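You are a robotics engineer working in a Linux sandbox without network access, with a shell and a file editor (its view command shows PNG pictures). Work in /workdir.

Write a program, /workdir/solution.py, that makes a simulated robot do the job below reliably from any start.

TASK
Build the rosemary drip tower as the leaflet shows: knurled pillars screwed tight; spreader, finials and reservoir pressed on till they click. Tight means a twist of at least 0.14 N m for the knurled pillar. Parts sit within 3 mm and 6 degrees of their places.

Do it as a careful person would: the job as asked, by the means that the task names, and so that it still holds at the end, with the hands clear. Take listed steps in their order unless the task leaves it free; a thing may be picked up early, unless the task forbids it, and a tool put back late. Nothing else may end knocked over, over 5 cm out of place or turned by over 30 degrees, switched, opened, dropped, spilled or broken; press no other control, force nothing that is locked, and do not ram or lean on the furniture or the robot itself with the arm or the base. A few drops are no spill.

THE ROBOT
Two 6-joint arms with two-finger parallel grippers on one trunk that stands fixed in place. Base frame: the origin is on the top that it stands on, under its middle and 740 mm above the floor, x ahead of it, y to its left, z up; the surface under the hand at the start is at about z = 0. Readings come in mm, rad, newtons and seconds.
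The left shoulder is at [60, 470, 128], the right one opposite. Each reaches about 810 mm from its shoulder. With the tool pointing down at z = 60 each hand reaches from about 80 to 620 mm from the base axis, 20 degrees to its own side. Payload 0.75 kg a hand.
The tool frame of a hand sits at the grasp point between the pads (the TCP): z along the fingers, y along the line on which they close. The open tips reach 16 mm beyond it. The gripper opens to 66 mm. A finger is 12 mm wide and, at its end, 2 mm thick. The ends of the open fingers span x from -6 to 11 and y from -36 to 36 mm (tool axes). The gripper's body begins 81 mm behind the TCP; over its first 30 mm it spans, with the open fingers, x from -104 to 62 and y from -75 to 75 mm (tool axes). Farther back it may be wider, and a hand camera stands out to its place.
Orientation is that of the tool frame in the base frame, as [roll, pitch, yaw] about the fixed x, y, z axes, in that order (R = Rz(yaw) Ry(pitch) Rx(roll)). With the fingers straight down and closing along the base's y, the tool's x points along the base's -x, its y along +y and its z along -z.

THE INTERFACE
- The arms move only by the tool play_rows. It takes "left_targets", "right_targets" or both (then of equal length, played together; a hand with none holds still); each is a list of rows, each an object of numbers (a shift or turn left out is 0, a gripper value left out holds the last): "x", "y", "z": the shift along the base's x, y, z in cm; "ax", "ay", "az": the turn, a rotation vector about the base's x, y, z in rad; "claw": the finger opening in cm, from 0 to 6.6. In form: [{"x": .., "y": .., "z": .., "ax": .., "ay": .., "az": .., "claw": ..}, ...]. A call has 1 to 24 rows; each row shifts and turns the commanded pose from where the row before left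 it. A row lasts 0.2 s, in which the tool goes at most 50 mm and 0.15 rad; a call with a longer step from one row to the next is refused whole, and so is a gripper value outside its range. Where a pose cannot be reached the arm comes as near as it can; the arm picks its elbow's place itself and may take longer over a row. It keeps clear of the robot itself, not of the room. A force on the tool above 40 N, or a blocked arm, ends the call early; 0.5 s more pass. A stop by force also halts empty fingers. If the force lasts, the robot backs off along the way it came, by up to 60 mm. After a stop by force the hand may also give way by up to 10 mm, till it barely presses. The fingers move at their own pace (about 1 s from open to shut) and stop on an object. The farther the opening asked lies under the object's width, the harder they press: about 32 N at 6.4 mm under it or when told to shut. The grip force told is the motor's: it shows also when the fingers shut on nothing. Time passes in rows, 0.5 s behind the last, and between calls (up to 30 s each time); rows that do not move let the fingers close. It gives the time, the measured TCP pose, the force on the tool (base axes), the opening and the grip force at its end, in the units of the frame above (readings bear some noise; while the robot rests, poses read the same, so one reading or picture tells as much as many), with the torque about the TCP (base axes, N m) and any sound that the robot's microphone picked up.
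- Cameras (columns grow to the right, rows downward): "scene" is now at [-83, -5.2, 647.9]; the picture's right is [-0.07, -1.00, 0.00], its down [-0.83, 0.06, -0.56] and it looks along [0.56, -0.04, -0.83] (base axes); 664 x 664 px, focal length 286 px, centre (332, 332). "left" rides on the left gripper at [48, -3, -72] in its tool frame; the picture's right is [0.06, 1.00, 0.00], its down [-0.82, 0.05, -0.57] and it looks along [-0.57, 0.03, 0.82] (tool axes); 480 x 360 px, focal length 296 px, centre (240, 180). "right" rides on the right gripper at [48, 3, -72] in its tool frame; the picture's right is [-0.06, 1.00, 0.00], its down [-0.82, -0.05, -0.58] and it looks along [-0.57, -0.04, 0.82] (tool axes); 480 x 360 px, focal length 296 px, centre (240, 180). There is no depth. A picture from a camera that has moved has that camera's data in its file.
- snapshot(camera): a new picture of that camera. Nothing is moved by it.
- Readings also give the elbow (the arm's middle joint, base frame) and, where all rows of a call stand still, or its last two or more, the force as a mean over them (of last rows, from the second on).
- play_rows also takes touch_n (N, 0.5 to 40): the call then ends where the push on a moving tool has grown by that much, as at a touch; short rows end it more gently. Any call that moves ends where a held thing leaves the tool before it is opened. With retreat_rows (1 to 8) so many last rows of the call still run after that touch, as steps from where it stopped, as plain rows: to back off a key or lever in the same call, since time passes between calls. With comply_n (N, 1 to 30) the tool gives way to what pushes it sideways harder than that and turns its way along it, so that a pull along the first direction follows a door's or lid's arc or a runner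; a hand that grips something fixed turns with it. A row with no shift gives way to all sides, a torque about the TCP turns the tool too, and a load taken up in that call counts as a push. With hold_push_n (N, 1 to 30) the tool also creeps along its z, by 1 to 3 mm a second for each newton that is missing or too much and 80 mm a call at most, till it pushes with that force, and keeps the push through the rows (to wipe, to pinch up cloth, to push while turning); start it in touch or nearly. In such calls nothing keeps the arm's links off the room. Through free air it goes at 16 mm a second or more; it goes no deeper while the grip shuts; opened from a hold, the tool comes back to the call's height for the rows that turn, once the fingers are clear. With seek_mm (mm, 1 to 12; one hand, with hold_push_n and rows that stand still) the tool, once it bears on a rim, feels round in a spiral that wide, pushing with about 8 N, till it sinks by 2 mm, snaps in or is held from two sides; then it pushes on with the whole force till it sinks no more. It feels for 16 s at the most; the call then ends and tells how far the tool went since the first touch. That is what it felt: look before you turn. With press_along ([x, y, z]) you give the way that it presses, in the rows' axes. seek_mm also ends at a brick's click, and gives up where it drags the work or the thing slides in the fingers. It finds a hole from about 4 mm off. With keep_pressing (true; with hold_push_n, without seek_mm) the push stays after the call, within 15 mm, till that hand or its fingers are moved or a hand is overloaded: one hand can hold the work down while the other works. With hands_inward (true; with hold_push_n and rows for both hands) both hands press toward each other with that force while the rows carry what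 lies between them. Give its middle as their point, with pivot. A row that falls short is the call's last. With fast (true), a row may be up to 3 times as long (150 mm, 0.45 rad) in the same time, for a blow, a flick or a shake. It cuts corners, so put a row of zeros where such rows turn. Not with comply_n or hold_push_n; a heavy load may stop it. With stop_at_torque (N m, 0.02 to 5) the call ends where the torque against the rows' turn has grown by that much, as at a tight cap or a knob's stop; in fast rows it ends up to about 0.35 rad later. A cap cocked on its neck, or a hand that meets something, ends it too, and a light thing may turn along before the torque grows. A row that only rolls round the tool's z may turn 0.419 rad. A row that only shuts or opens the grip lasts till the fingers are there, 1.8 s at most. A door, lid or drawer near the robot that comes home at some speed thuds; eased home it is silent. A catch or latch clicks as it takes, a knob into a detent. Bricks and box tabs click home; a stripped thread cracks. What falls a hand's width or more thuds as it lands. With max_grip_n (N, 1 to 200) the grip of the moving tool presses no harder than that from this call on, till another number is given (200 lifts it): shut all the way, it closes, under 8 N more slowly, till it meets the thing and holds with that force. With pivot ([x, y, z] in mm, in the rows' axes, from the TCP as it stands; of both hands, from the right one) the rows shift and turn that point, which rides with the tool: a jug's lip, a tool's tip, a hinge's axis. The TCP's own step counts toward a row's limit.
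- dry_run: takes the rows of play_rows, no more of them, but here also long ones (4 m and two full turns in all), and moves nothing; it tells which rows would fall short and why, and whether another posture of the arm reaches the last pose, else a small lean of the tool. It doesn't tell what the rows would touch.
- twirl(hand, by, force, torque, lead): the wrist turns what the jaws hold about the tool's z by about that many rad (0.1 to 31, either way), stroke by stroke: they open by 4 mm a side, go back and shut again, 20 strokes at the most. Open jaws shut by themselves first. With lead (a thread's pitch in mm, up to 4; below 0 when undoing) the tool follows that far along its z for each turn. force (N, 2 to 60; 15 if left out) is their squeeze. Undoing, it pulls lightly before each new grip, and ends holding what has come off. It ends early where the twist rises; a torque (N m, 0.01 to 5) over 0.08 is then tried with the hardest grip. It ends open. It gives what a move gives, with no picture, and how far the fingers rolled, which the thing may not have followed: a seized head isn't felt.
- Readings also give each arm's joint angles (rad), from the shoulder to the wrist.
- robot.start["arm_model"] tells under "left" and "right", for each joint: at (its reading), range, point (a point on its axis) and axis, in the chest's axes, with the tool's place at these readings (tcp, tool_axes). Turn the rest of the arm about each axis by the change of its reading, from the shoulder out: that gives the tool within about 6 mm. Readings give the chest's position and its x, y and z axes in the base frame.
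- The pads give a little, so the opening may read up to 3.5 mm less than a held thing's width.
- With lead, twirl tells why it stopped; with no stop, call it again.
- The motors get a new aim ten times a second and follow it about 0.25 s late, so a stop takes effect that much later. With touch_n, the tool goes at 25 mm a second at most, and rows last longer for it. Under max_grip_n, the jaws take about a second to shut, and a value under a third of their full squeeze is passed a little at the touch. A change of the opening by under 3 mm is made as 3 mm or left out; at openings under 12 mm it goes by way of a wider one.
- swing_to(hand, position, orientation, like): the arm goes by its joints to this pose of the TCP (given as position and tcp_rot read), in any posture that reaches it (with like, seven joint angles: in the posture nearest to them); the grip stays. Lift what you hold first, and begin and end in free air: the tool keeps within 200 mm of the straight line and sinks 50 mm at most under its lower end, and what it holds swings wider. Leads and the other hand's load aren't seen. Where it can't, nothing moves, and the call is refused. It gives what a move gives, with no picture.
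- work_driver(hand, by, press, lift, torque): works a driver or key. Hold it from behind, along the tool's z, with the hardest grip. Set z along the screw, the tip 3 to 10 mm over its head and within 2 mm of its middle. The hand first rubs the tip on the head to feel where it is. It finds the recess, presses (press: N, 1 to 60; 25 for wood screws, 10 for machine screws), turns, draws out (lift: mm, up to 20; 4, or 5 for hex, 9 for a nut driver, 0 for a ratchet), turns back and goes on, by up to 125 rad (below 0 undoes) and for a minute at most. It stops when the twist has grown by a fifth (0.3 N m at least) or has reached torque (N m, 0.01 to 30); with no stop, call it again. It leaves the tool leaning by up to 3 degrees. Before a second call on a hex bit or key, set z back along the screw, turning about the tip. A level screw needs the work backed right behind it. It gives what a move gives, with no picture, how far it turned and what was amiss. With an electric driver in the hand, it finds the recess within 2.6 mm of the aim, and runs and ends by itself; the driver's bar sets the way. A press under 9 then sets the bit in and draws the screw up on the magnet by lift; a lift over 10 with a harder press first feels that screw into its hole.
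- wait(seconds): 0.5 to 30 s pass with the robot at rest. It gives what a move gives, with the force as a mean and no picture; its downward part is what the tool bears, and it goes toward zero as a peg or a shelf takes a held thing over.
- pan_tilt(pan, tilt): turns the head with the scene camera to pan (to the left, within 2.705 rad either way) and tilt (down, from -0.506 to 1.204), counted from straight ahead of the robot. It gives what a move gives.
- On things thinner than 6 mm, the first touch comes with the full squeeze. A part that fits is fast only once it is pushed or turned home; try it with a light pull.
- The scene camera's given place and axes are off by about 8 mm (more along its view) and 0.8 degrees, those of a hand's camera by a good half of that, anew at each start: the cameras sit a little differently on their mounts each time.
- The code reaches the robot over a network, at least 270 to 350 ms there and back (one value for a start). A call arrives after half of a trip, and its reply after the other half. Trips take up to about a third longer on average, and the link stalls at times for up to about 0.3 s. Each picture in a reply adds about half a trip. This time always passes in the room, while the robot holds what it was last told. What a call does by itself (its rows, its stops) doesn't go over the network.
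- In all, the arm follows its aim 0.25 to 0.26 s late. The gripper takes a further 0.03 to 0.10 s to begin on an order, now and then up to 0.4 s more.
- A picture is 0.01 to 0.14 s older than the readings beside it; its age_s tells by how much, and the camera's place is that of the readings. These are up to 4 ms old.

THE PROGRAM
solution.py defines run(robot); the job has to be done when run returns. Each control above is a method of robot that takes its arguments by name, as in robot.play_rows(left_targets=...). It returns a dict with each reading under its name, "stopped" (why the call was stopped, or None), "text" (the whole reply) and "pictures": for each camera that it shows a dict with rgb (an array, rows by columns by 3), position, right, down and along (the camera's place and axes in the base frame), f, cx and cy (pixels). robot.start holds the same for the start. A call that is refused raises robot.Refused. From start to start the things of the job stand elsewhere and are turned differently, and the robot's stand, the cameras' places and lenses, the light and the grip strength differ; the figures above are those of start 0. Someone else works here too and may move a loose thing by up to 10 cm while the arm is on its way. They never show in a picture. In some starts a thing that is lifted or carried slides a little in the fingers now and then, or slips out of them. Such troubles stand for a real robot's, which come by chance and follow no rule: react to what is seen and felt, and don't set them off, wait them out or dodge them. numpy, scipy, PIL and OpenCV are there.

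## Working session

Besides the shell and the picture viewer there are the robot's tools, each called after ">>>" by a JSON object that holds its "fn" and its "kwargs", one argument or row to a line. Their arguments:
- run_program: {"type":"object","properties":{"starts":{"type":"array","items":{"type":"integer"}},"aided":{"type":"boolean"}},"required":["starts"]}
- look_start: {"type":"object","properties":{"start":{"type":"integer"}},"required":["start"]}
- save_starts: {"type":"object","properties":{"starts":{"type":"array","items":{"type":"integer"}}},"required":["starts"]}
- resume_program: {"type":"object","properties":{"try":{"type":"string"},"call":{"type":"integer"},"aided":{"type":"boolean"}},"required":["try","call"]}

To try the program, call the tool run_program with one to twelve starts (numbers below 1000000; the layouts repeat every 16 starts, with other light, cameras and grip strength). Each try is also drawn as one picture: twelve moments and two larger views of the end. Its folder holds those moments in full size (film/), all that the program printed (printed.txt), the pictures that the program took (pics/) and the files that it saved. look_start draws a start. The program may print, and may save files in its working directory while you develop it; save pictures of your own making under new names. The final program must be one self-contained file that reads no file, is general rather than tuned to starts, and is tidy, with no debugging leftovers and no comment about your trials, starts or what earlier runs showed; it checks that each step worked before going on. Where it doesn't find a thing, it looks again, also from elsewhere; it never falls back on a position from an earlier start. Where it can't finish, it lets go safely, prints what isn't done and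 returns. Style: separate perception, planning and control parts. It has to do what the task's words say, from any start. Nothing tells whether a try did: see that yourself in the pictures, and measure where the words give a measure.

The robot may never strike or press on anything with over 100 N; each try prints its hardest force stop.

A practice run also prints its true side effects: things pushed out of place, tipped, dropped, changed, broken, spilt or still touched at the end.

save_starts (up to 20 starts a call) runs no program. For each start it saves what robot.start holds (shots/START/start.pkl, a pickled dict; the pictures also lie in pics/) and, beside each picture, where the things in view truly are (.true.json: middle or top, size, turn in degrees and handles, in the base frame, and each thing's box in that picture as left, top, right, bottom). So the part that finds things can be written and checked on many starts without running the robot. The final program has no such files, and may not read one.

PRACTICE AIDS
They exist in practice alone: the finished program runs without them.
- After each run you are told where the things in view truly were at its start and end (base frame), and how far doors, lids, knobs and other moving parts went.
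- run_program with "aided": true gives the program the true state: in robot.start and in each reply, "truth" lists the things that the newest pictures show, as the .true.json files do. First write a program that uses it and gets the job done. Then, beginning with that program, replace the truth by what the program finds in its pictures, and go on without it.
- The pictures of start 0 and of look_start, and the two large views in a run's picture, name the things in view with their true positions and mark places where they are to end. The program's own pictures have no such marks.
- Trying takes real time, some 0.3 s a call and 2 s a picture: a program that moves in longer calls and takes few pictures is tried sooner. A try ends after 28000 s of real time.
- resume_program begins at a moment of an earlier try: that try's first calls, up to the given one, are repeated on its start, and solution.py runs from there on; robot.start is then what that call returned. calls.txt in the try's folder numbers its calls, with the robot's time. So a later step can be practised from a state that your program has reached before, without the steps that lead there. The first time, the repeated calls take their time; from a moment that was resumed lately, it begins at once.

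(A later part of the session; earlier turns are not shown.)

```bash
cd /workdir && cat src/a_geometry.py src/b_kit.py src/c_arm.py
```

```text
"""Builds the rosemary drip tower.

Parts of this file: geometry, the kit's shapes, perception, planning, control, the job.
Lengths are in mm, angles in rad, and poses are 4 x 4 matrices in the base frame.
"""
import functools
import itertools
from dataclasses import dataclass

import cv2
import numpy as np
from scipy import ndimage

# ======================================================================================
# Geometry
# ======================================================================================

UP = np.array([0.0, 0.0, 1.0])
DEG = np.pi / 180


def unit(v):
    return v / np.maximum(np.linalg.norm(v, axis=-1, keepdims=True), 1e-9)


def cross(a, b):
    return a[..., [1, 2, 0]] * b[..., [2, 0, 1]] - a[..., [2, 0, 1]] * b[..., [1, 2, 0]]


def wrap(angle):
    return (angle + np.pi) % (2 * np.pi) - np.pi


def rotation(vector):
    return cv2.Rodrigues(np.array(vector, float))[0]


def rotation_vector(R):
    skew = np.array([R[2, 1] - R[1, 2], R[0, 2] - R[2, 0], R[1, 0] - R[0, 1]]) / 2
    sine, cosine = np.linalg.norm(skew), (np.trace(R) - 1) / 2
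    if cosine < -0.99:
        return cv2.Rodrigues(np.array(R))[0].ravel()
    return skew if sine < 1e-9 else skew * np.arctan2(sine, cosine) / sine


def rot_x(a):
    return rotation([a, 0, 0])


def rot_y(a):
    return rotation([0, a, 0])


def rot_z(a):
    return rotation([0, 0, a])


def turn_between(a, b):
    """The smallest rotation that takes the unit vector a to b."""
    axis = cross(a, b)
    return rotation(unit(axis) * np.arctan2(np.linalg.norm(axis), a @ b))


def pose(position=(0, 0, 0), R=None):
    T = np.eye(4)
    T[:3, 3] = position
    if R is not None:
        T[:3, :3] = R
    return T


def inverse(T):
    return pose(-T[:3, :3].T @ T[:3, 3], T[:3, :3].T)


def apply(T, points):
    return np.asarray(points, float) @ T[:3, :3].T + T[:3, 3]


def shifted(T, shift):
    return pose(T[:3, 3] + shift, T[:3, :3])


def raised(T, height):
    return shifted(T, UP * height)


def nudged(T, step):
    """T shifted by step[:3] and turned about its own origin by step[3:], in the parent's axes."""
    return pose(T[:3, 3] + step[:3], rotation(step[3:]) @ T[:3, :3])


def difference(A, B):
    """The step that nudges B to A."""
    return np.r_[A[:3, 3] - B[:3, 3], rotation_vector(A[:3, :3] @ B[:3, :3].T)]


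def tilt_of(T):
    return np.arccos(np.clip(T[2, 2], -1, 1))


def upright(T):
    return pose(T[:3, 3], turn_between(T[:3, 2], UP) @ T[:3, :3])


def heading_of(v):
    return np.arctan2(v[1], v[0])


def flat_distance(a, b):
    return np.hypot(a[0] - b[0], a[1] - b[1])


class Lathe:
    """A solid of revolution about an upright axis.

    Its outline is a closed list of (radius, height) that runs outward along the bottom first.
    """

    CELL = 0.25

    def __init__(self, paint, outline, at=(0, 0), unseen=()):
        self.paint = paint
        self.at = np.array([*at, 0.0])
        self.outline = np.array(outline, float)
        along = unit(np.roll(self.outline, -1, 0) - self.outline)
        self.normals = np.c_[along[:, 1], -along[:, 0]]
        self.rims = [i for i, (r, _) in enumerate(outline) if r > 0 and i not in unseen]
        radius, heights = self.outline[:, 0].max(), self.outline[:, 1]
        self.low = self.at + [-radius, -radius, heights.min()]
        self.high = self.at + [radius, radius, heights.max()]
        self.floor = heights.min() - 2
        self.corners = self.at + [(r * np.cos(a), r * np.sin(a), z) for r, z in outline for a in np.arange(16) * np.pi / 8]

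    def field(self):
        """The signed distance from the outline on a grid of radius and height."""
        grid = np.meshgrid(np.arange(0, self.high[0] - self.at[0] + 2, self.CELL),
                           np.arange(self.floor, self.high[2] + 2, self.CELL), indexing="ij")
        cells = np.stack(grid, -1) + 1e-4
        nearest, inside = np.full(grid[0].shape, np.inf), np.zeros(grid[0].shape, bool)
        for a, b in zip(self.outline, np.roll(self.outline, -1, 0)):
            if a[0] or b[0]:
                share = np.clip((cells - a) @ (b - a) / ((b - a) @ (b - a)), 0, 1)
                nearest = np.minimum(nearest, np.linalg.norm(cells - a - share[..., None] * (b - a), axis=-1))
            if a[1] != b[1]:
                share = (cells[..., 1] - a[1]) / (b[1] - a[1])
                inside ^= (share > 0) & (share < 1) & (a[0] + share * (b[0] - a[0]) > cells[..., 0])
        return np.where(inside, -nearest, nearest)

    def distance(self, points):
        r = np.hypot(points[..., 0] - self.at[0], points[..., 1] - self.at[1]) / self.CELL
        z = (points[..., 2] - self.floor) / self.CELL
        i, j = np.minimum(r, self.field.shape[0] - 1), np.clip(z, 0, self.field.shape[1] - 1)
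        near = self.field[(i + 0.5).astype(int), (j + 0.5).astype(int)]
        beyond = np.hypot(r - i, z - j) * self.CELL
        return np.where(beyond > 0, np.hypot(near - 1.5, beyond) + 1.5, near)

    def edges(self, eye, spacing):
        """Rows of point, tangent and outward normal (zero on a crease) of the edges that face the eye."""
        eye = eye - self.at
        found = []
        for i in self.rims:
            r, z = self.outline[i]
            angles = np.linspace(0, 2 * np.pi, max(12, int(2 * np.pi * r / spacing)), endpoint=False)
            radial = np.c_[np.cos(angles), np.sin(angles), 0 * angles]
            points = radial * r + UP * z
            faces = [radial * n[0] + UP * n[1] for n in self.normals[[i - 1, i]]]
            found.append(edge_rows(points, cross(UP, radial), *faces, eye))
        for a, b, n in zip(self.outline, np.roll(self.outline, -1, 0), self.normals):
            if n[0] < 0.2:
                continue
            cosine = (n[0] * a[0] + n[1] * (a[1] - eye[2])) / (n[0] * np.hypot(*eye[:2]) + 1e-9)
            if abs(cosine) > 0.95:
                continue
            count = int(np.linalg.norm(b - a) / spacing * np.hypot(*unit(eye)[:2])) + 1
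            line = a + np.outer((np.arange(count) + 0.5) / count, b - a)
            for angle in heading_of(eye) + np.arccos(cosine) * np.array([-1, 1]):
                plane = np.array([[np.cos(angle), np.sin(angle), 0], UP])
                found.append(np.c_[line @ plane, np.tile(np.r_[unit(b - a) @ plane, n @ plane], (count, 1))])
        found = np.vstack(found)
        found[:, :3] += self.at
        return found


class Slab:
    """A box with round holes (x, y, radius) through it."""

    def __init__(self, paint, low, high, holes=()):
        self.paint, self.holes = paint, holes
        self.low, self.high = np.array(low, float), np.array(high, float)
        self.corners = np.array(list(itertools.product(*zip(self.low, self.high))))

    def distance(self, points):
        beyond = np.maximum(self.low - points, points - self.high)
        result = np.linalg.norm(np.maximum(beyond, 0), axis=-1) + np.minimum(beyond.max(-1), 0)
        for x, y, radius in self.holes:
            result = np.maximum(result, radius - np.hypot(points[..., 0] - x, points[..., 1] - y))
        return result

    def edges(self, eye, spacing):
        middle, half, axes = (self.low + self.high) / 2, (self.high - self.low) / 2, np.eye(3)
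        found = []
        for k, a, b in itertools.product(range(3), (-1, 1), (-1, 1)):
            count = int(half[k] / spacing) + 1
            steps = (2 * np.arange(count) + 1) / count - 1
            faces = [np.tile(n, (count, 1)) for n in (a * axes[k - 1], b * axes[k - 2])]
            points = middle + half * (np.outer(steps, axes[k]) + sum(faces))
            found.append(edge_rows(points, np.tile(axes[k], (count, 1)), *faces, eye))
        for x, y, radius in self.holes:
            angles = np.linspace(0, 2 * np.pi, max(20, int(2 * np.pi * radius / spacing)), endpoint=False)
            radial = np.c_[np.cos(angles), np.sin(angles), 0 * angles]
            found.append(np.c_[radial * radius + [x, y, self.high[2]], cross(UP, radial), 0 * radial])
        return np.vstack(found)


def edge_rows(points, tangents, face_a, face_b, eye):
    """Keeps those points of an edge between two faces that show as an outline or as a sharp crease."""
    sight = unit(eye - points)
    facing_a, facing_b = (face_a * sight).sum(1), (face_b * sight).sum(1)
    outline = (facing_a > 0) != (facing_b > 0)
    crease = (np.minimum(facing_a, facing_b) > 0.15) & ((face_a * face_b).sum(1) < 0.5)
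    return np.c_[points, tangents, (face_a + face_b) * outline[:, None]][outline | crease]


class Shape:
    """A rigid set of solids."""

    def __init__(self, *solids):
        self.solids = solids
        self.low = np.min([s.low for s in solids], 0)
        self.high = np.max([s.high for s in solids], 0)
        self.middle = (self.low + self.high) / 2
        self.height, self.radius = self.high[2], self.high[0]
        self.reach = np.linalg.norm(self.high - self.middle)
        self.round = all(isinstance(s, Lathe) for s in solids)

    def distance(self, points):
        return np.min([s.distance(points) for s in self.solids], 0)

    def hides(self, points, eye, margin):
        """Tells for each point whether the shape, grown by the margin, lies between it and the eye."""
        hidden = np.zeros(len(points), bool)
        length = np.linalg.norm(eye - points, axis=1)
        rays = (eye - points) / length[:, None] + 1e-9
        for solid in self.solids:
            a, b = (solid.low - margin - points) / rays, (solid.high + margin - points) / rays
            enter = np.maximum(np.minimum(a, b).max(1), 0.3)
            leave = np.minimum(np.maximum(a, b).min(1), length)
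            hit = np.flatnonzero((leave > enter) & ~hidden)
            if len(hit):
                steps = np.linspace(enter[hit], leave[hit], 36).T[..., None]
                hidden[hit] = solid.distance(points[hit, None] + steps * rays[hit, None]).min(1) < margin
        return hidden


# ======================================================================================
# The kit: its shapes and colours
# ======================================================================================


def rod(paint, radius, bottom, top, bevel=0.0, at=(0, 0)):
    end = [(radius, top - bevel), (radius - bevel, top)] if bevel else [(radius, top)]
    return Lathe(paint, [(0, bottom), (radius, bottom), *end, (0, top)], at)


def tube(paint, inner, outer, bottom, top):
    return Lathe(paint, [(inner, bottom), (outer, bottom), (outer, top), (inner, top)], unseen=[0])


def cup(paint, inner, outer, floor, top):
    return Lathe(paint, [(0, 0), (outer, 0), (outer, top), (inner, top), (inner, floor), (0, floor)], unseen=[4])


def turned(paint, *outline, unseen=()):
    return Shape(Lathe(paint, outline, unseen=unseen))


def shelf(paint, hole):
    return Shape(Slab(paint, (-84.9, -27.9, 0), (84.9, 27.9, 8), [(0, 0, hole), (-SPAN, 0, 5.1), (SPAN, 0, 5.1)]))


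SPAN = 68.0
PEGS = list(itertools.product((-75, 0, 75), (-70, 0, 70)))
DOME = [(9.35 * np.cos(a), 12.4 + 9.3 * np.sin(a)) for a in np.arange(6) * 15 * DEG]
SHAPES = {
    "base": Shape(Slab("slate", (-94.3, -54.4, 0.5), (94.3, 54.4, 19.4)), tube("brass", 30.3, 33.8, 20, 24.5),
                  *[rod("steel", 3.8, 20, 33.5, 1.5, (x, 0)) for x in (-SPAN, SPAN)]),
    "saucer": Shape(cup("green", 25.6, 28.9, 4, 13.4)),
    "beaker": Shape(cup("glass", 21.7, 24.6, 3, 52)),
    "knurled pillar": turned("brass", (0, 0), (10.2, 0), (10.2, 15), (6.8, 15), (6.8, 61.6), (12, 61.6), (12, 87.5),
                             (11, 88.5), (4.3, 88.5), (4.3, 109), (3, 110.3), (0, 110.3)),
    "dark shelf": shelf("walnut", 20.7),
    "chamber": turned("glass", (0, 0), (17, 10.4), (20, 10.4), (20, 32.6), (26.1, 32.6), (26.1, 62.4), (22.8, 62.4),
                      (22.8, 35), (17, 35), (17, 13), (0, 13), unseen=[1, 3, 7, 8, 9]),
    "filter": turned("steel", (0, 0), (15.8, 0), (15.8, 5), (4, 5), (4, 68), (2.3, 69.8), (0, 69.8), unseen=[3]),
    "basket": Shape(tube("leaf", 5, 21.4, 0, 37.3)),
    "spreader": Shape(tube("mesh", 4.7, 17.9, 0, 10)),
    "plain pillar": Shape(rod("black", 8.9, 0, 82), rod("brass", 4.3, 82, 100, 1.2)),
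    "pale shelf": shelf("maple", 8.6),
    "finial": turned("brass", (0, 0), (9.35, 0), *DOME, (0, 21.7)),
    "nozzle": turned("brass", (0, 0), (2, 0), (7.4, 8), (7.4, 18), (17.3, 18), (17.3, 28), (7.3, 28), (7.3, 45.8),
                     (5.7, 47.4), (0, 47.4)),
    "ring": Shape(tube("red", 8.05, 15.95, 0, 8)),
    "reservoir": Shape(Lathe("glass", [(7.5, 12.5), (28, 12.5), (28, 55), (25.1, 55), (25.1, 15.5), (7.5, 15.5)],
                             unseen=[0, 4, 5]), tube("brass", 7.5, 18.3, 0, 12.5)),
    "lid": turned("walnut", (5.65, 0), (24, 0), (24, 7), (28, 7), (28, 15.3), (5.65, 15.3), unseen=[0, 1]),
    "stopper": turned("blue", (0, 0), (4.8, 0), (4.8, 12), (8.9, 12), (8.9, 23.8), (7.2, 25.5), (0, 25.5)),
    "board": Shape(Slab("beech", (-100, -100, 0), (105, 100, 8)), *[rod("beech", 3.5, 8, 17, at=at) for at in PEGS]),
    "rack": Shape(Slab("beech", (-115, -30, 0), (85, 30, 40), [(-77, 0, 21), (0, 0, 8.5), (60, 0, 5.5)])),
    "rails": Shape(*[Slab("beech", (x - 5, -40, 0), (x + 5, 116, 12)) for x in (-45, 45)]),
    "leaflet": Shape(Slab("paper", (0, -210, 0), (2, 210, 298))),
    "pole": Shape(rod("grey", 56, 0, 78), rod("grey", 36, 78, 230)),
    "arm stand": Shape(rod("grey", 106, 0, 20), rod("grey", 75, 20, 150), Slab("grey", (-200, -55, 0), (0, 55, 85))),
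    "head": Shape(rod("grey", 1, -2, -1)),
}

# The height at which a part stands in its holder before the job.
HOLDER_HEIGHTS = {"knurled pillar": 8, "plain pillar": 8, "dark shelf": 12, "pale shelf": 12, "nozzle": 22, "stopper": 28}
HOLDERS = {"board", "rack", "rails"}
REVERSIBLE = {"basket", "spreader", "ring", "dark shelf", "pale shelf"}


@dataclass(frozen=True)
class Step:
    """A part goes on its host with its foot at a height above the host's; the two engage over the last depth."""
    kind: str
    host: str
    height: float
    depth: float
    fit: str = "loose"
    count: int = 1


STEPS = (Step("saucer", "base", 20, 4.5), Step("beaker", "saucer", 4.8, 8.6),
         Step("knurled pillar", "base", 20, 13.5, "screw", 2), Step("dark shelf", "knurled pillar", 88.5, 22),
         Step("chamber", "dark shelf", -24.6, 32.5), Step("filter", "chamber", 13, 22), Step("basket", "filter", 22, 48),
         Step("spreader", "filter", 59.3, 10.5, "click"), Step("plain pillar", "knurled pillar", 96.5, 14, count=2),
         Step("pale shelf", "plain pillar", 82, 18), Step("finial", "plain pillar", 90, 10, "click", 2),
         Step("nozzle", "pale shelf", -10, 18), Step("ring", "nozzle", 28, 19.5),
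         Step("reservoir", "nozzle", 36, 11.5, "click"), Step("lid", "reservoir", 48, 7), Step("stopper", "lid", 3.3, 12))

# Where a part can be held: its width there, the place along it, and the height that the fingertips reach down to.
SHELF_HOLDS = [(55.8, x, -3) for x in (0, -27, 27, -62, 62)]
HOLDS = {"saucer": [(57.8, 0, 6.5)], "beaker": [(49.2, 0, 30)], "knurled pillar": [(24, 0, 66)],
         "dark shelf": SHELF_HOLDS, "chamber": [(52.2, 0, 40)], "filter": [(8, 0, 52)], "basket": [(42.8, 0, 29.5)],
         "spreader": [(35.8, 0, 2.8)], "plain pillar": [(17.8, 0, 55), (17.8, 0, 32)], "pale shelf": SHELF_HOLDS,
         "finial": [(18.7, 0, 3)], "nozzle": [(14.6, 0, 31)], "ring": [(31.9, 0, 2)], "reservoir": [(56, 0, 28)],
         "lid": [(56, 0, 8.8)], "stopper": [(17.8, 0, 14.5)]}

# Ranges of hue (degrees), saturation and brightness (percent) in a picture balanced on the table's wood.
WOOD = np.array([146.0, 120, 85])
ANY_HUE = (-60, 300)
PAINTS = {
    "slate": [(ANY_HUE, (0, 18), (16, 42))],
    "brass": [((32, 46), (72, 100), (25, 100)), ((40, 48), (60, 100), (60, 100)), ((44, 60), (35, 100), (82, 100))],
    "steel": [(ANY_HUE, (0, 26), (50, 100))],
    "mesh": [(ANY_HUE, (0, 26), (0, 100))],
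    "green": [((125, 160), (30, 100), (5, 58)), ((85, 160), (28, 100), (5, 26))],
    "glass": [((50, 200), (3, 22), (57, 100))],
    "walnut": [((8, 24), (22, 55), (22, 42)), ((15, 28), (42, 70), (12, 26))],
    "maple": [((35, 43), (28, 48), (70, 95)), ((36, 41), (45, 56), (45, 75))],
    "leaf": [((68, 100), (36, 80), (22, 85)), ((48, 75), (42, 80), (12, 36))],
    "black": [(ANY_HUE, (0, 65), (0, 23))],
    "red": [((-6, 9), (60, 100), (22, 90))],
    "blue": [((210, 228), (40, 85), (15, 80))],
    "grey": [(ANY_HUE, (0, 30), (0, 80))],
    "paper": [(ANY_HUE, (0, 20), (55, 100))],
    "beech": [((25, 35), (42, 70), (28, 72))],
}


# ======================================================================================
# The arms' kinematics
# ======================================================================================

SIDES = ("left", "right")
SHOULDER = {"left": np.array([60.0, 470, 128]), "right": np.array([60.0, -470, 128])}
INWARD = {"left": -1, "right": 1}
UPPER_ARM, FOREARM, HAND = np.array([59.55, 0, 300]), 300.0, 199.7
JOINT_AXES = (2, 1, 1, 2, 1, 2)
JOINT_LOW = np.array([-2.9, -1.6, 0.45, -2.8, 0.25, -2.95])
JOINT_HIGH = np.array([2.9, 1.15, 2.85, 2.8, 2.12, 2.95])
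FINGERS_DOWN = np.diag([-1.0, 1, -1])
FULLY_OPEN = 66.0


def link_frames(side, q):
    """The frames after the six joints, for one posture or an array of them."""
    q = np.asarray(q)
    frames = np.tile(np.eye(4), q.shape + (1, 1))
    for joint, offset in ((0, SHOULDER[side]), (2, UPPER_ARM), (3, UP * FOREARM), (5, UP * HAND)):
        frames[..., joint, :3, 3] = offset
    for joint, axis in enumerate(JOINT_AXES):
        a, b, T = (axis + 1) % 3, (axis + 2) % 3, frames[..., joint, :, :]
        T[..., a, a] = T[..., b, b] = np.cos(q[..., joint])
        T[..., b, a] = np.sin(q[..., joint])
        T[..., a, b] = -T[..., b, a]
        if joint:
            T[:] = frames[..., joint - 1, :, :] @ T
    return frames


def forward(side, q):
    return link_frames(side, q)[..., -1, :, :]


def jacobian(frames, point):
    """How a point on the hand shifts and turns with each joint."""
    axes = frames[range(6), :3, JOINT_AXES]
    return np.c_[cross(axes, point - frames[:, :3, 3]), axes].T


def joints_for(side, T):
    """The joint angles, elbow up, that bring the tool to each pose or as near as the arm's length allows."""
    x, y, z = np.moveaxis(T[..., :3, 3] - T[..., :3, 2] * HAND - SHOULDER[side], -1, 0)
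    upper, kink = np.linalg.norm(UPPER_ARM), np.arctan2(UPPER_ARM[0], UPPER_ARM[2])
    bend = np.arccos(np.clip((x * x + y * y + z * z - upper ** 2 - FOREARM ** 2) / (2 * upper * FOREARM), -1, 1))
    lean = np.arctan2(np.hypot(x, y), z) - kink - np.arctan2(FOREARM * np.sin(bend), upper + FOREARM * np.cos(bend))
    q = np.stack([np.arctan2(y, x), lean, bend + kink, 0 * x, 0 * x, 0 * x], -1)
    M = np.swapaxes(forward(side, q)[..., :3, :3], -1, -2) @ T[..., :3, :3]
    q[..., 3] = np.arctan2(M[..., 1, 2], M[..., 0, 2])
    q[..., 4] = np.arccos(np.clip(M[..., 2, 2], -1, 1))
    q[..., 5] = np.arctan2(M[..., 2, 1], -M[..., 2, 0])
    return q


def read_pose(reply, side):
    roll, pitch, yaw = reply[f"{side}_tcp_rot"]
    return pose(reply[f"{side}_position"], rot_z(yaw) @ rot_y(pitch) @ rot_x(roll))


def leeway(q):
    """How far each joint is from its nearer limit."""
    return np.minimum(q - JOINT_LOW, JOINT_HIGH - q)


def bearing(side, point):
    return heading_of(point - SHOULDER[side])


def hand_axes(heading, slant=0.0):
    """Fingers down and the camera looking toward the heading, then the fingers slanted that way."""
    return rot_z(heading) @ rot_y(-slant) @ FINGERS_DOWN
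```

```bash
cd /workdir && cat src/d_picture.py src/e_world.py
```

```text
# ======================================================================================
# Perception: matching a shape to a picture
# ======================================================================================

# The outline of a finger as the hand's camera sees it, in the tool frame, y counted from the pad.
FINGER_OUTLINE = np.array([(-11.8, 2.77, -13.2), (-1.6, 0, 16), (8.3, 0, 16), (8.3, 1.6, 16), (12.1, 10.3, -3.2)])
FINGER_COVER = np.array([(-28, 7.2, -60), *FINGER_OUTLINE, (14, 19, -11), (14, 150, -11), (-28, 150, -60)])


@functools.cache
def paint_table(paint):
    """How like the paint each colour is, from 0 to 255, for 64 levels of red, green and blue."""
    levels = (np.arange(64, dtype=np.float32) + 0.5) / 64
    colours = np.stack(np.meshgrid(levels, levels, levels, indexing="ij"), -1).reshape(-1, 1, 3)
    hue, saturation, value = cv2.cvtColor(colours, cv2.COLOR_RGB2HSV)[:, 0].T
    traits = (hue + 60) % 360 - 60, saturation * 100, value * 100
    strays = [sum(((x - np.clip(x, *span)) / soft) ** 2 for x, span, soft in zip(traits, spans, (3, 4, 5)))
              for spans in PAINTS[paint]]
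    return (255 * np.exp(-np.min(strays, 0) / 2)).astype(np.uint8).reshape(64, 64, 64)


def likeness(colours, paint):
    level = (np.clip(colours, 0, 255) // 4).astype(np.uint8)
    return paint_table(paint)[level[..., 0], level[..., 1], level[..., 2]] / np.float32(255)


def wood_colour(rgb, earlier):
    """The colour that wood has in a picture; the earlier one counts for more where little wood shows."""
    pixels = rgb[::4, ::4].reshape(-1, 3) + 1.0
    red, green, blue = pixels.T
    wooden = (abs(green - 135) < 65) & (abs(red / green - 1.3) < 0.22) & (abs(blue / green - 0.7) < 0.14)
    share = min(1, 5 * wooden.mean())
    return earlier + share * (np.median(pixels[wooden], 0) - earlier) if share else earlier


def finger_points(outline, opening):
    return [(outline + [0, opening / 2, 0]) * [1, sign, 1] for sign in (-1, 1)]


class Picture:
    def __init__(self, shot, wood):
        self.rgb = np.clip(shot["rgb"] * (WOOD / wood) + 0.5, 0, 255).astype(np.uint8)
        self.rgb[shot["rgb"].min(2) > 250] = 255
        self.focal, self.centre = shot["f"], np.array([shot["cx"], shot["cy"]]) - 0.5
        self.size = np.array(self.rgb.shape[1::-1])
        left, _, right = np.linalg.svd(np.transpose([shot["right"], shot["down"], shot["along"]]))
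        self.pose = pose(shot["position"], left @ right)
        self.covered = np.zeros(self.rgb.shape[:2], np.uint8)

    @property
    def eye(self):
        return self.pose[:3, 3]

    def depth(self, points):
        return np.maximum((points - self.eye) @ self.pose[:3, 2], 1e-3)

    def project(self, points):
        return (points - self.eye) @ self.pose[:3, :2] * (self.focal / self.depth(points))[..., None] + self.centre

    def on_level(self, pixels, height):
        """Where the rays through the pixels meet a level plane."""
        rays = (pixels - self.centre) / self.focal @ self.pose[:3, :2].T + self.pose[:3, 2]
        return self.eye + rays * (height - self.eye[2]) / np.minimum(rays[..., 2:], -1e-3)

    def cover(self, polygon):
        corners = self.project(polygon).round().astype(np.int32)
        cv2.fillPoly(self.covered, [corners], 1)
        cv2.polylines(self.covered, [corners], True, 1, 7)

    def shows(self, pixels):
        inside = np.all((pixels > 3) & (pixels < self.size - 4), -1)
        column, row = np.moveaxis(np.clip(pixels + 0.5, 0, self.size - 1).astype(int), -1, 0)
        return inside & (self.covered[row, column] == 0)

    def sample(self, pixels, image=None):
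        pixels = pixels.astype(np.float32)
        return cv2.remap(self.rgb if image is None else image, pixels[..., 0], pixels[..., 1],
                         cv2.INTER_CUBIC, borderMode=cv2.BORDER_REPLICATE).astype(np.float32)

    def slopes(self, points, normals, about):
        """How far each point moves along its normal in the picture when it is nudged about a place."""
        ahead = ((self.project(points) - self.centre) * normals).sum(1)
        shift = np.c_[normals * self.focal, -ahead] @ self.pose[:3, :3].T / self.depth(points)[:, None]
        return np.c_[shift, cross(points - about, shift)]


class Outline:
    """Points along the edges of a shape that a picture should show, with their normals in the picture."""

    def __init__(self, picture, rows, paints, share=1.0):
        self.picture, self.points, self.paints, self.share = picture, rows[:, :3], paints, share
        self.pixels = picture.project(self.points)
        along = unit(picture.project(self.points + rows[:, 3:6] / 100) - self.pixels)
        self.normals = np.c_[along[:, 1], -along[:, 0]]
        outward = ((picture.project(self.points + rows[:, 6:] / 100) - self.pixels) * self.normals).sum(1)
        self.normals[outward < 0] *= -1
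        self.crease = ~rows[:, 6:].any(1)

    def __len__(self):
        return len(self.points)

    @classmethod
    def of(cls, picture, shape, T, screens=()):
        """The screens are pairs of shape and pose that may stand in front."""
        eye = apply(inverse(T), picture.eye)
        spacing = max(2.5 * np.linalg.norm(eye - shape.middle) / picture.focal, shape.reach / 30)
        groups = [solid.edges(eye, spacing) for solid in shape.solids]
        paints = np.repeat([solid.paint for solid in shape.solids], [len(group) for group in groups])
        rows = np.vstack(groups)
        kept = np.flatnonzero(~shape.hides(rows[:, :3], eye, -0.25))
        whole = max(len(kept), 1)
        rows = (rows.reshape(-1, 3) @ T[:3, :3].T).reshape(-1, 9)
        rows[:, :3] += T[:3, 3]
        kept = kept[picture.shows(picture.project(rows[kept, :3]))]
        for screen, place in screens:
            back = inverse(place)
            kept = kept[~screen.hides(apply(back, rows[kept, :3]), apply(back, picture.eye), -0.3)]
        return cls(picture, rows[kept], paints[kept], len(kept) / whole)

    def nearby_edges(self, reach):
        """The offsets of the three likeliest edges along each normal, and how well each suits the paint."""
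        offsets = np.arange(-round(reach) - 3.5, round(reach) + 4, 0.5)
        across = self.pixels[:, None] + offsets[:, None] * self.normals[:, None]
        along = self.normals[:, None, ::-1] * [1, -1]
        colours = sum(self.picture.sample(across + k * along) for k in (-1, 0, 1)) / 3
        like = np.zeros(colours.shape[:2])
        for paint in set(self.paints):
            like[self.paints == paint] = likeness(colours[self.paints == paint], paint)
        like = ndimage.uniform_filter1d(like, 5, axis=1)
        inside, outside = np.roll(like, 4, 1), np.roll(like, -4, 1)
        suits = np.where(self.crease[:, None], np.maximum(inside, outside) / 2, np.sqrt(abs(inside)) * (1 - outside / 2))
        slope = np.linalg.norm(ndimage.gaussian_filter1d(colours, 1.2, axis=1, order=1), axis=2)
        before, after = np.roll(slope, 1, 1), np.roll(slope, -1, 1)
        peak = (slope > before) & (slope >= after) & (abs(offsets) <= reach)
        merit = peak * slope ** 2 / (slope ** 2 + 9) * (0.12 + 0.88 * suits)
        exact = offsets + peak * (after - before) / np.maximum(2 * slope - before - after, 1e-6) / 4
        best = np.argsort(-merit * np.exp(-(offsets / reach) ** 2 / 2), 1)[:, :3]
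        return np.take_along_axis(exact, best, 1), np.take_along_axis(merit, best, 1)

    def best_shift(self, spread):
        """The shift in pixels, of the given covariance, that lays the outline best on edges and paint."""
        reach = int(min(3 * np.sqrt(np.linalg.eigvalsh(spread)[-1]), 90)) + 2
        low = self.pixels.min(0).astype(int) - reach - 4
        size = self.pixels.max(0).astype(int) + reach + 6 - low
        grid = np.stack(np.meshgrid(*map(np.arange, size)), -1) + low
        colours, seen = self.picture.sample(grid), self.picture.shows(grid)
        smooth = cv2.GaussianBlur(colours, (0, 0), 1 + reach / 40)
        gx, gy = cv2.Sobel(smooth, -1, 1, 0) / 8, cv2.Sobel(smooth, -1, 0, 1) / 8
        xx, xy, yy = (gx * gx).sum(2), (gx * gy).sum(2), (gy * gy).sum(2)
        nx, ny = self.normals.T
        terms = [((xx - yy) / (xx + yy + 25), self.pixels, nx * nx - ny * ny),
                 (2 * xy / (xx + yy + 25), self.pixels, 2 * nx * ny)]
        for paint in set(self.paints):
            like = cv2.GaussianBlur(likeness(colours, paint), (0, 0), 1 + reach / 40)
            own = 1.0 * (self.paints == paint)
            terms += [(like, self.pixels - 3 * self.normals, own), (like, self.pixels + 3 * self.normals, -0.7 * own * ~self.crease)]
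        score = 0
        for image, pixels, weights in terms:
            stencil = np.zeros(size[::-1] - 2 * reach, np.float32)
            np.add.at(stencil, tuple((pixels - low - reach).round().astype(int).T[::-1]), weights / len(self))
            score = score + cv2.matchTemplate((image * seen).astype(np.float32), stencil, cv2.TM_CCORR)
        shifts = np.stack(np.meshgrid(*[np.arange(-reach, reach + 1)] * 2), -1)
        score = score - 0.012 * (shifts @ np.linalg.inv(spread + np.eye(2)) * shifts).sum(2)
        return shifts.reshape(-1, 2)[score.argmax()]


@dataclass
class Match:
    """Where a picture puts a shape. The step from there that it asks for solves: information @ step = pull."""
    pose: np.ndarray
    information: np.ndarray
    pull: np.ndarray
    support: float
    share: float
    count: int


def align(outline_at, start, spread, T, reaches):
    """Moves the pose T till its outline lies on edges, held toward the start by that one's covariance."""
    for reach in reaches:
        outline = outline_at(T)
        if len(outline) < 10:
            return None
        offsets, merits = outline.nearby_edges(reach)
        slopes = outline.picture.slopes(outline.points, outline.normals, T[:3, 3])
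        gone, step = difference(T, start), np.zeros(6)
        for width in np.geomspace(reach / 2, max(reach / 5, 0.6), 6):
            weights = merits * np.exp(-((offsets - (slopes @ step)[:, None]) / width) ** 2 / 2)
            weights /= (weights.sum(1, keepdims=True) + 0.2) * 0.3 * max(1, len(outline) / 25)
            information, pull = slopes.T * weights.sum(1) @ slopes, slopes.T @ (weights * offsets).sum(1)
            step = spread @ np.linalg.solve(np.eye(6) + information @ spread, pull + information @ gone) - gone
        T = nudged(T, step)
    hits = (merits * np.exp(-(offsets - (slopes @ step)[:, None]) ** 2 / 2)).max(1)
    support = hits.sum() / (len(outline) - outline.crease.sum() / 2)
    return Match(T, information, pull - information @ step, support, outline.share, len(outline))


def match_shape(picture, shape, start, spread, screens=()):
    """Finds a shape near the pose where it is expected with the given covariance, or gives None if it is out of sight."""
    def outline_at(T):
        return first if T is start else Outline.of(picture, shape, T, screens)

    first = Outline.of(picture, shape, start, screens)
    if len(first) < 10:
        return None
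    moves = picture.slopes(np.tile(first.points.mean(0), (2, 1)), np.eye(2), start[:3, 3])
    scatter = moves @ spread @ moves.T
    doubt = np.sqrt(np.trace(scatter))
    if doubt < 1.5:
        return align(outline_at, start, spread, start, (4, 2.5))
    step = spread @ moves.T @ np.linalg.solve(scatter + 0.1 * np.eye(2), first.best_shift(scatter))
    return align(outline_at, start, spread, nudged(start, step), (9, 6, 4, 2.5) if doubt > 12 else (4, 2.5))


def match_fingers(picture, tool, opening):
    """The tool's pose as the picture of its fingers shows it."""
    def outline_at(T):
        rows = []
        for sign, corners in zip((-1, 1), finger_points(FINGER_OUTLINE, opening)):
            for a, b, count, outward in zip(corners, corners[1:], (20, 10, 2, 16), [(0, -sign, 0)] * 2 + [(1, 0, 1)] * 2):
                rows += [np.r_[apply(T, point), T[:3, :3] @ unit(b - a), T[:3, :3] @ outward]
                         for point in np.linspace(a, b, count + 4)[2:-2]]
        return Outline(picture, np.array(rows), np.repeat("black", len(rows)))

    return align(outline_at, tool, np.diag([3.5] * 3 + [0.005] * 3) ** 2, tool, (35, 25, 15, 8, 4, 2.5))


# ======================================================================================
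# Perception: one Kalman filter for the arms' errors and the places of all things
# ======================================================================================


def lever(R, arm):
    """Turns a nudge in the axes R into the nudge, in base axes, of a point that lies an arm's length off."""
    M = np.zeros((6, 6))
    M[:3, :3] = M[3:, 3:] = R
    M[:3, 3:] = cross(R.T, arm).T
    return M


def covariance(flat, height, tilt, turn):
    return np.diag([flat, flat, height, tilt, tilt, turn]) ** 2


class Hand:
    """Where a hand and its camera truly are for given joint readings.

    Its errors are the joints' offsets, their play (which lasts only near one posture),
    a nudge of the arm's stand and a nudge of the flange.
    """

    PLAY = np.array([0.5, 0.5, 0.7, 1.3, 1.6, 2.5]) / 1000
    DOUBT = np.r_[0.013, 0.008, 0.01, 0.04, 0.035, 0.04, PLAY, 5, 3, 3, [0.005] * 3, [0.7] * 3, [0.006] * 3]

    def __init__(self, side, first):
        self.side, self.slots = side, slice(first, first + 24)
        self.q, self.opening, self.mount = np.zeros(6), FULLY_OPEN, np.eye(4)
        self.errors = np.zeros((4, 6))
        self.correct(np.zeros(24))

    def correct(self, step):
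        self.errors += step.reshape(4, 6)
        self.bends = self.errors[0] + self.errors[1]
        self.stand = nudged(pose(SHOULDER[self.side]), self.errors[2]) @ pose(-SHOULDER[self.side])
        self.flange = nudged(np.eye(4), self.errors[3])
        self.pose = self.pose_at(self.q)

    def frames_at(self, q):
        return self.stand @ link_frames(self.side, q + self.bends)

    def pose_at(self, q):
        return self.frames_at(q)[..., -1, :, :] @ self.flange

    def readings_for(self, T):
        return joints_for(self.side, inverse(self.stand) @ T @ inverse(self.flange)) - self.bends

    def motion(self, about):
        moves = jacobian(self.frames_at(self.q), about)
        return np.c_[moves, moves, lever(np.eye(3), about - SHOULDER[self.side]),
                     lever(self.pose[:3, :3], about - self.pose[:3, 3])]


class Body:
    """A thing whose pose is kept relative to what carries it: the table (None), another body or a hand."""

    def __init__(self, kind, local, first):
        self.kind, self.shape, self.local, self.carrier = kind, SHAPES[kind], local, None
        self.slots = slice(first, first + 6)
        self.lost = False

    @property
    def frame(self):
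        return self.carrier.pose if self.carrier else np.eye(4)

    @property
    def pose(self):
        return self.frame @ self.local

    @property
    def middle(self):
        return apply(self.pose, self.shape.middle)

    def motion(self, about):
        return lever(self.frame[:3, :3], about - self.pose[:3, 3])

    def correct(self, step):
        self.local = nudged(self.local, step)


class World:
    def __init__(self):
        self.hands = {side: Hand(side, 24 * k) for k, side in enumerate(SIDES)}
        self.bodies = []
        self.spread = np.diag(np.tile(Hand.DOUBT, 2) ** 2)

    def add(self, kind, T, spread):
        self.bodies.append(Body(kind, T, len(self.spread)))
        self.spread = np.pad(self.spread, (0, 6))
        self.spread[-6:, -6:] = spread
        return self.bodies[-1]

    def present(self):
        return [body for body in self.bodies if not body.lost and body.kind != "head"]

    def all_of(self, kind):
        return [body for body in self.bodies if body.kind == kind]

    def put(self, body, T, spread, carrier=None):
        """Forgets all that was known of a body's pose, and sets it anew."""
        body.carrier, body.lost = carrier, False
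        body.local = inverse(body.frame) @ T
        self.spread[body.slots] = self.spread[:, body.slots] = 0
        self.loosen(body, spread)

    def motion(self, thing, about):
        """How a point that rides with a body or a hand moves with each entry of the state."""
        M = np.zeros((6, len(self.spread)))
        while thing:
            M[:, thing.slots] = thing.motion(about)
            thing = getattr(thing, "carrier", None)
        return M

    def relative_motion(self, body, other):
        about = body.pose[:3, 3]
        return self.motion(body, about) - self.motion(other, about)

    def doubt(self, body, other=None):
        M = self.relative_motion(body, other)
        return M @ self.spread @ M.T

    def loosen(self, body, spread, frame=None):
        """Allows for a chance nudge of the body, about the origin and in the axes of the frame."""
        frame = pose(body.pose[:3, 3]) if frame is None else frame
        M = np.linalg.solve(body.motion(frame[:3, 3]), lever(frame[:3, :3], np.zeros(3)))
        self.spread[body.slots, body.slots] += M @ spread @ M.T

    def hand_over(self, body, carrier):
        T, M = body.pose, self.relative_motion(body, carrier)
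        body.carrier = carrier
        body.local = inverse(body.frame) @ T
        M = lever(body.frame[:3, :3].T, np.zeros(3)) @ M
        self.spread[body.slots] = M @ self.spread
        self.spread[:, body.slots] = self.spread @ M.T

    def grasp(self, body, hand):
        """The shutting pads centre a part between them and turn it square to them."""
        self.hand_over(body, hand)
        self.loosen(body, np.diag([0.7, 5, 0.7, 0.1, 0.03, 0.1]) ** 2, hand.pose)
        ends = [(0, 0, -30), (0, 0, 30)] + [(60, 0, 0)] * (not body.shape.round)
        self.confine(body, hand, apply(body.pose, body.shape.middle + ends), hand.pose[:3, 1], hand.pose[:3, 3], 0.5)

    def confine(self, body, other, points, normal, origin, doubt):
        """Takes in that some points of a body lie in a plane that rides with the other thing."""
        M = np.array([normal @ (self.motion(body, point) - self.motion(other, point))[:3] for point in points])
        self.learn(M, np.eye(len(M)) / doubt ** 2, (origin - points) @ normal / doubt ** 2)

    def floors(self, kind, point):
        """The heights at which a loose part may stand at that point."""
        slabs = [(body.shape.solids[0], body.pose) for body in self.present()
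                 if body.kind in ("board", "rack", "base", "dark shelf", "pale shelf") and body.kind != kind]
        tops = [T[2, 3] + slab.high[2] for slab, T in slabs
                if slab.distance(apply(inverse(T), point) * [1, 1, 0] + UP * 4) < 0]
        return np.array([0, HOLDER_HEIGHTS.get(kind, 0), *tops])

    def move_hand(self, hand, q):
        kept = np.exp(-np.linalg.norm(q - hand.q) / 0.6)
        play = np.arange(6, 12) + hand.slots.start
        hand.q = q
        hand.errors[1] *= kept
        hand.correct(np.zeros(24))
        self.spread[play] *= kept
        self.spread[:, play] *= kept
        self.spread[play, play] += (1 - kept ** 2) * Hand.PLAY ** 2

    def learn(self, M, information, pull):
        """Takes in the evidence that information @ M @ (change of state) = pull."""
        gain = self.spread @ M.T @ np.linalg.inv(np.eye(len(M)) + information @ M @ self.spread @ M.T)
        step = gain @ pull
        self.spread -= gain @ information @ M @ self.spread
        self.spread = (self.spread + self.spread.T) / 2
        for thing in [*self.hands.values(), *self.bodies]:
            thing.correct(step[thing.slots])

    def learn_match(self, body, hand, match):
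        """No match counts for more than the shapes' own accuracy allows."""
        M = lever(np.eye(3), body.pose[:3, 3] - body.middle)
        angle = 0.2 / body.shape.reach
        damping = np.linalg.inv(np.eye(6) + match.information @ M @ covariance(0.2, 0.2, angle, angle) @ M.T)
        pull = match.pull + match.information @ difference(match.pose, body.pose)
        self.learn(self.relative_motion(body, hand), damping @ match.information, damping @ pull)

    def screens(self, picture, middle, reach, but=None):
        """The shapes and poses of the bodies that may hide a part of a ball from the camera."""
        sight, found = middle - picture.eye, []
        for body in self.present():
            offset = body.middle - picture.eye
            share = np.clip(offset @ sight / (sight @ sight), 0, 1)
            if body is not but and np.linalg.norm(offset - share * sight) < body.shape.reach + share * reach:
                found.append((body.shape, body.pose))
        return found
```

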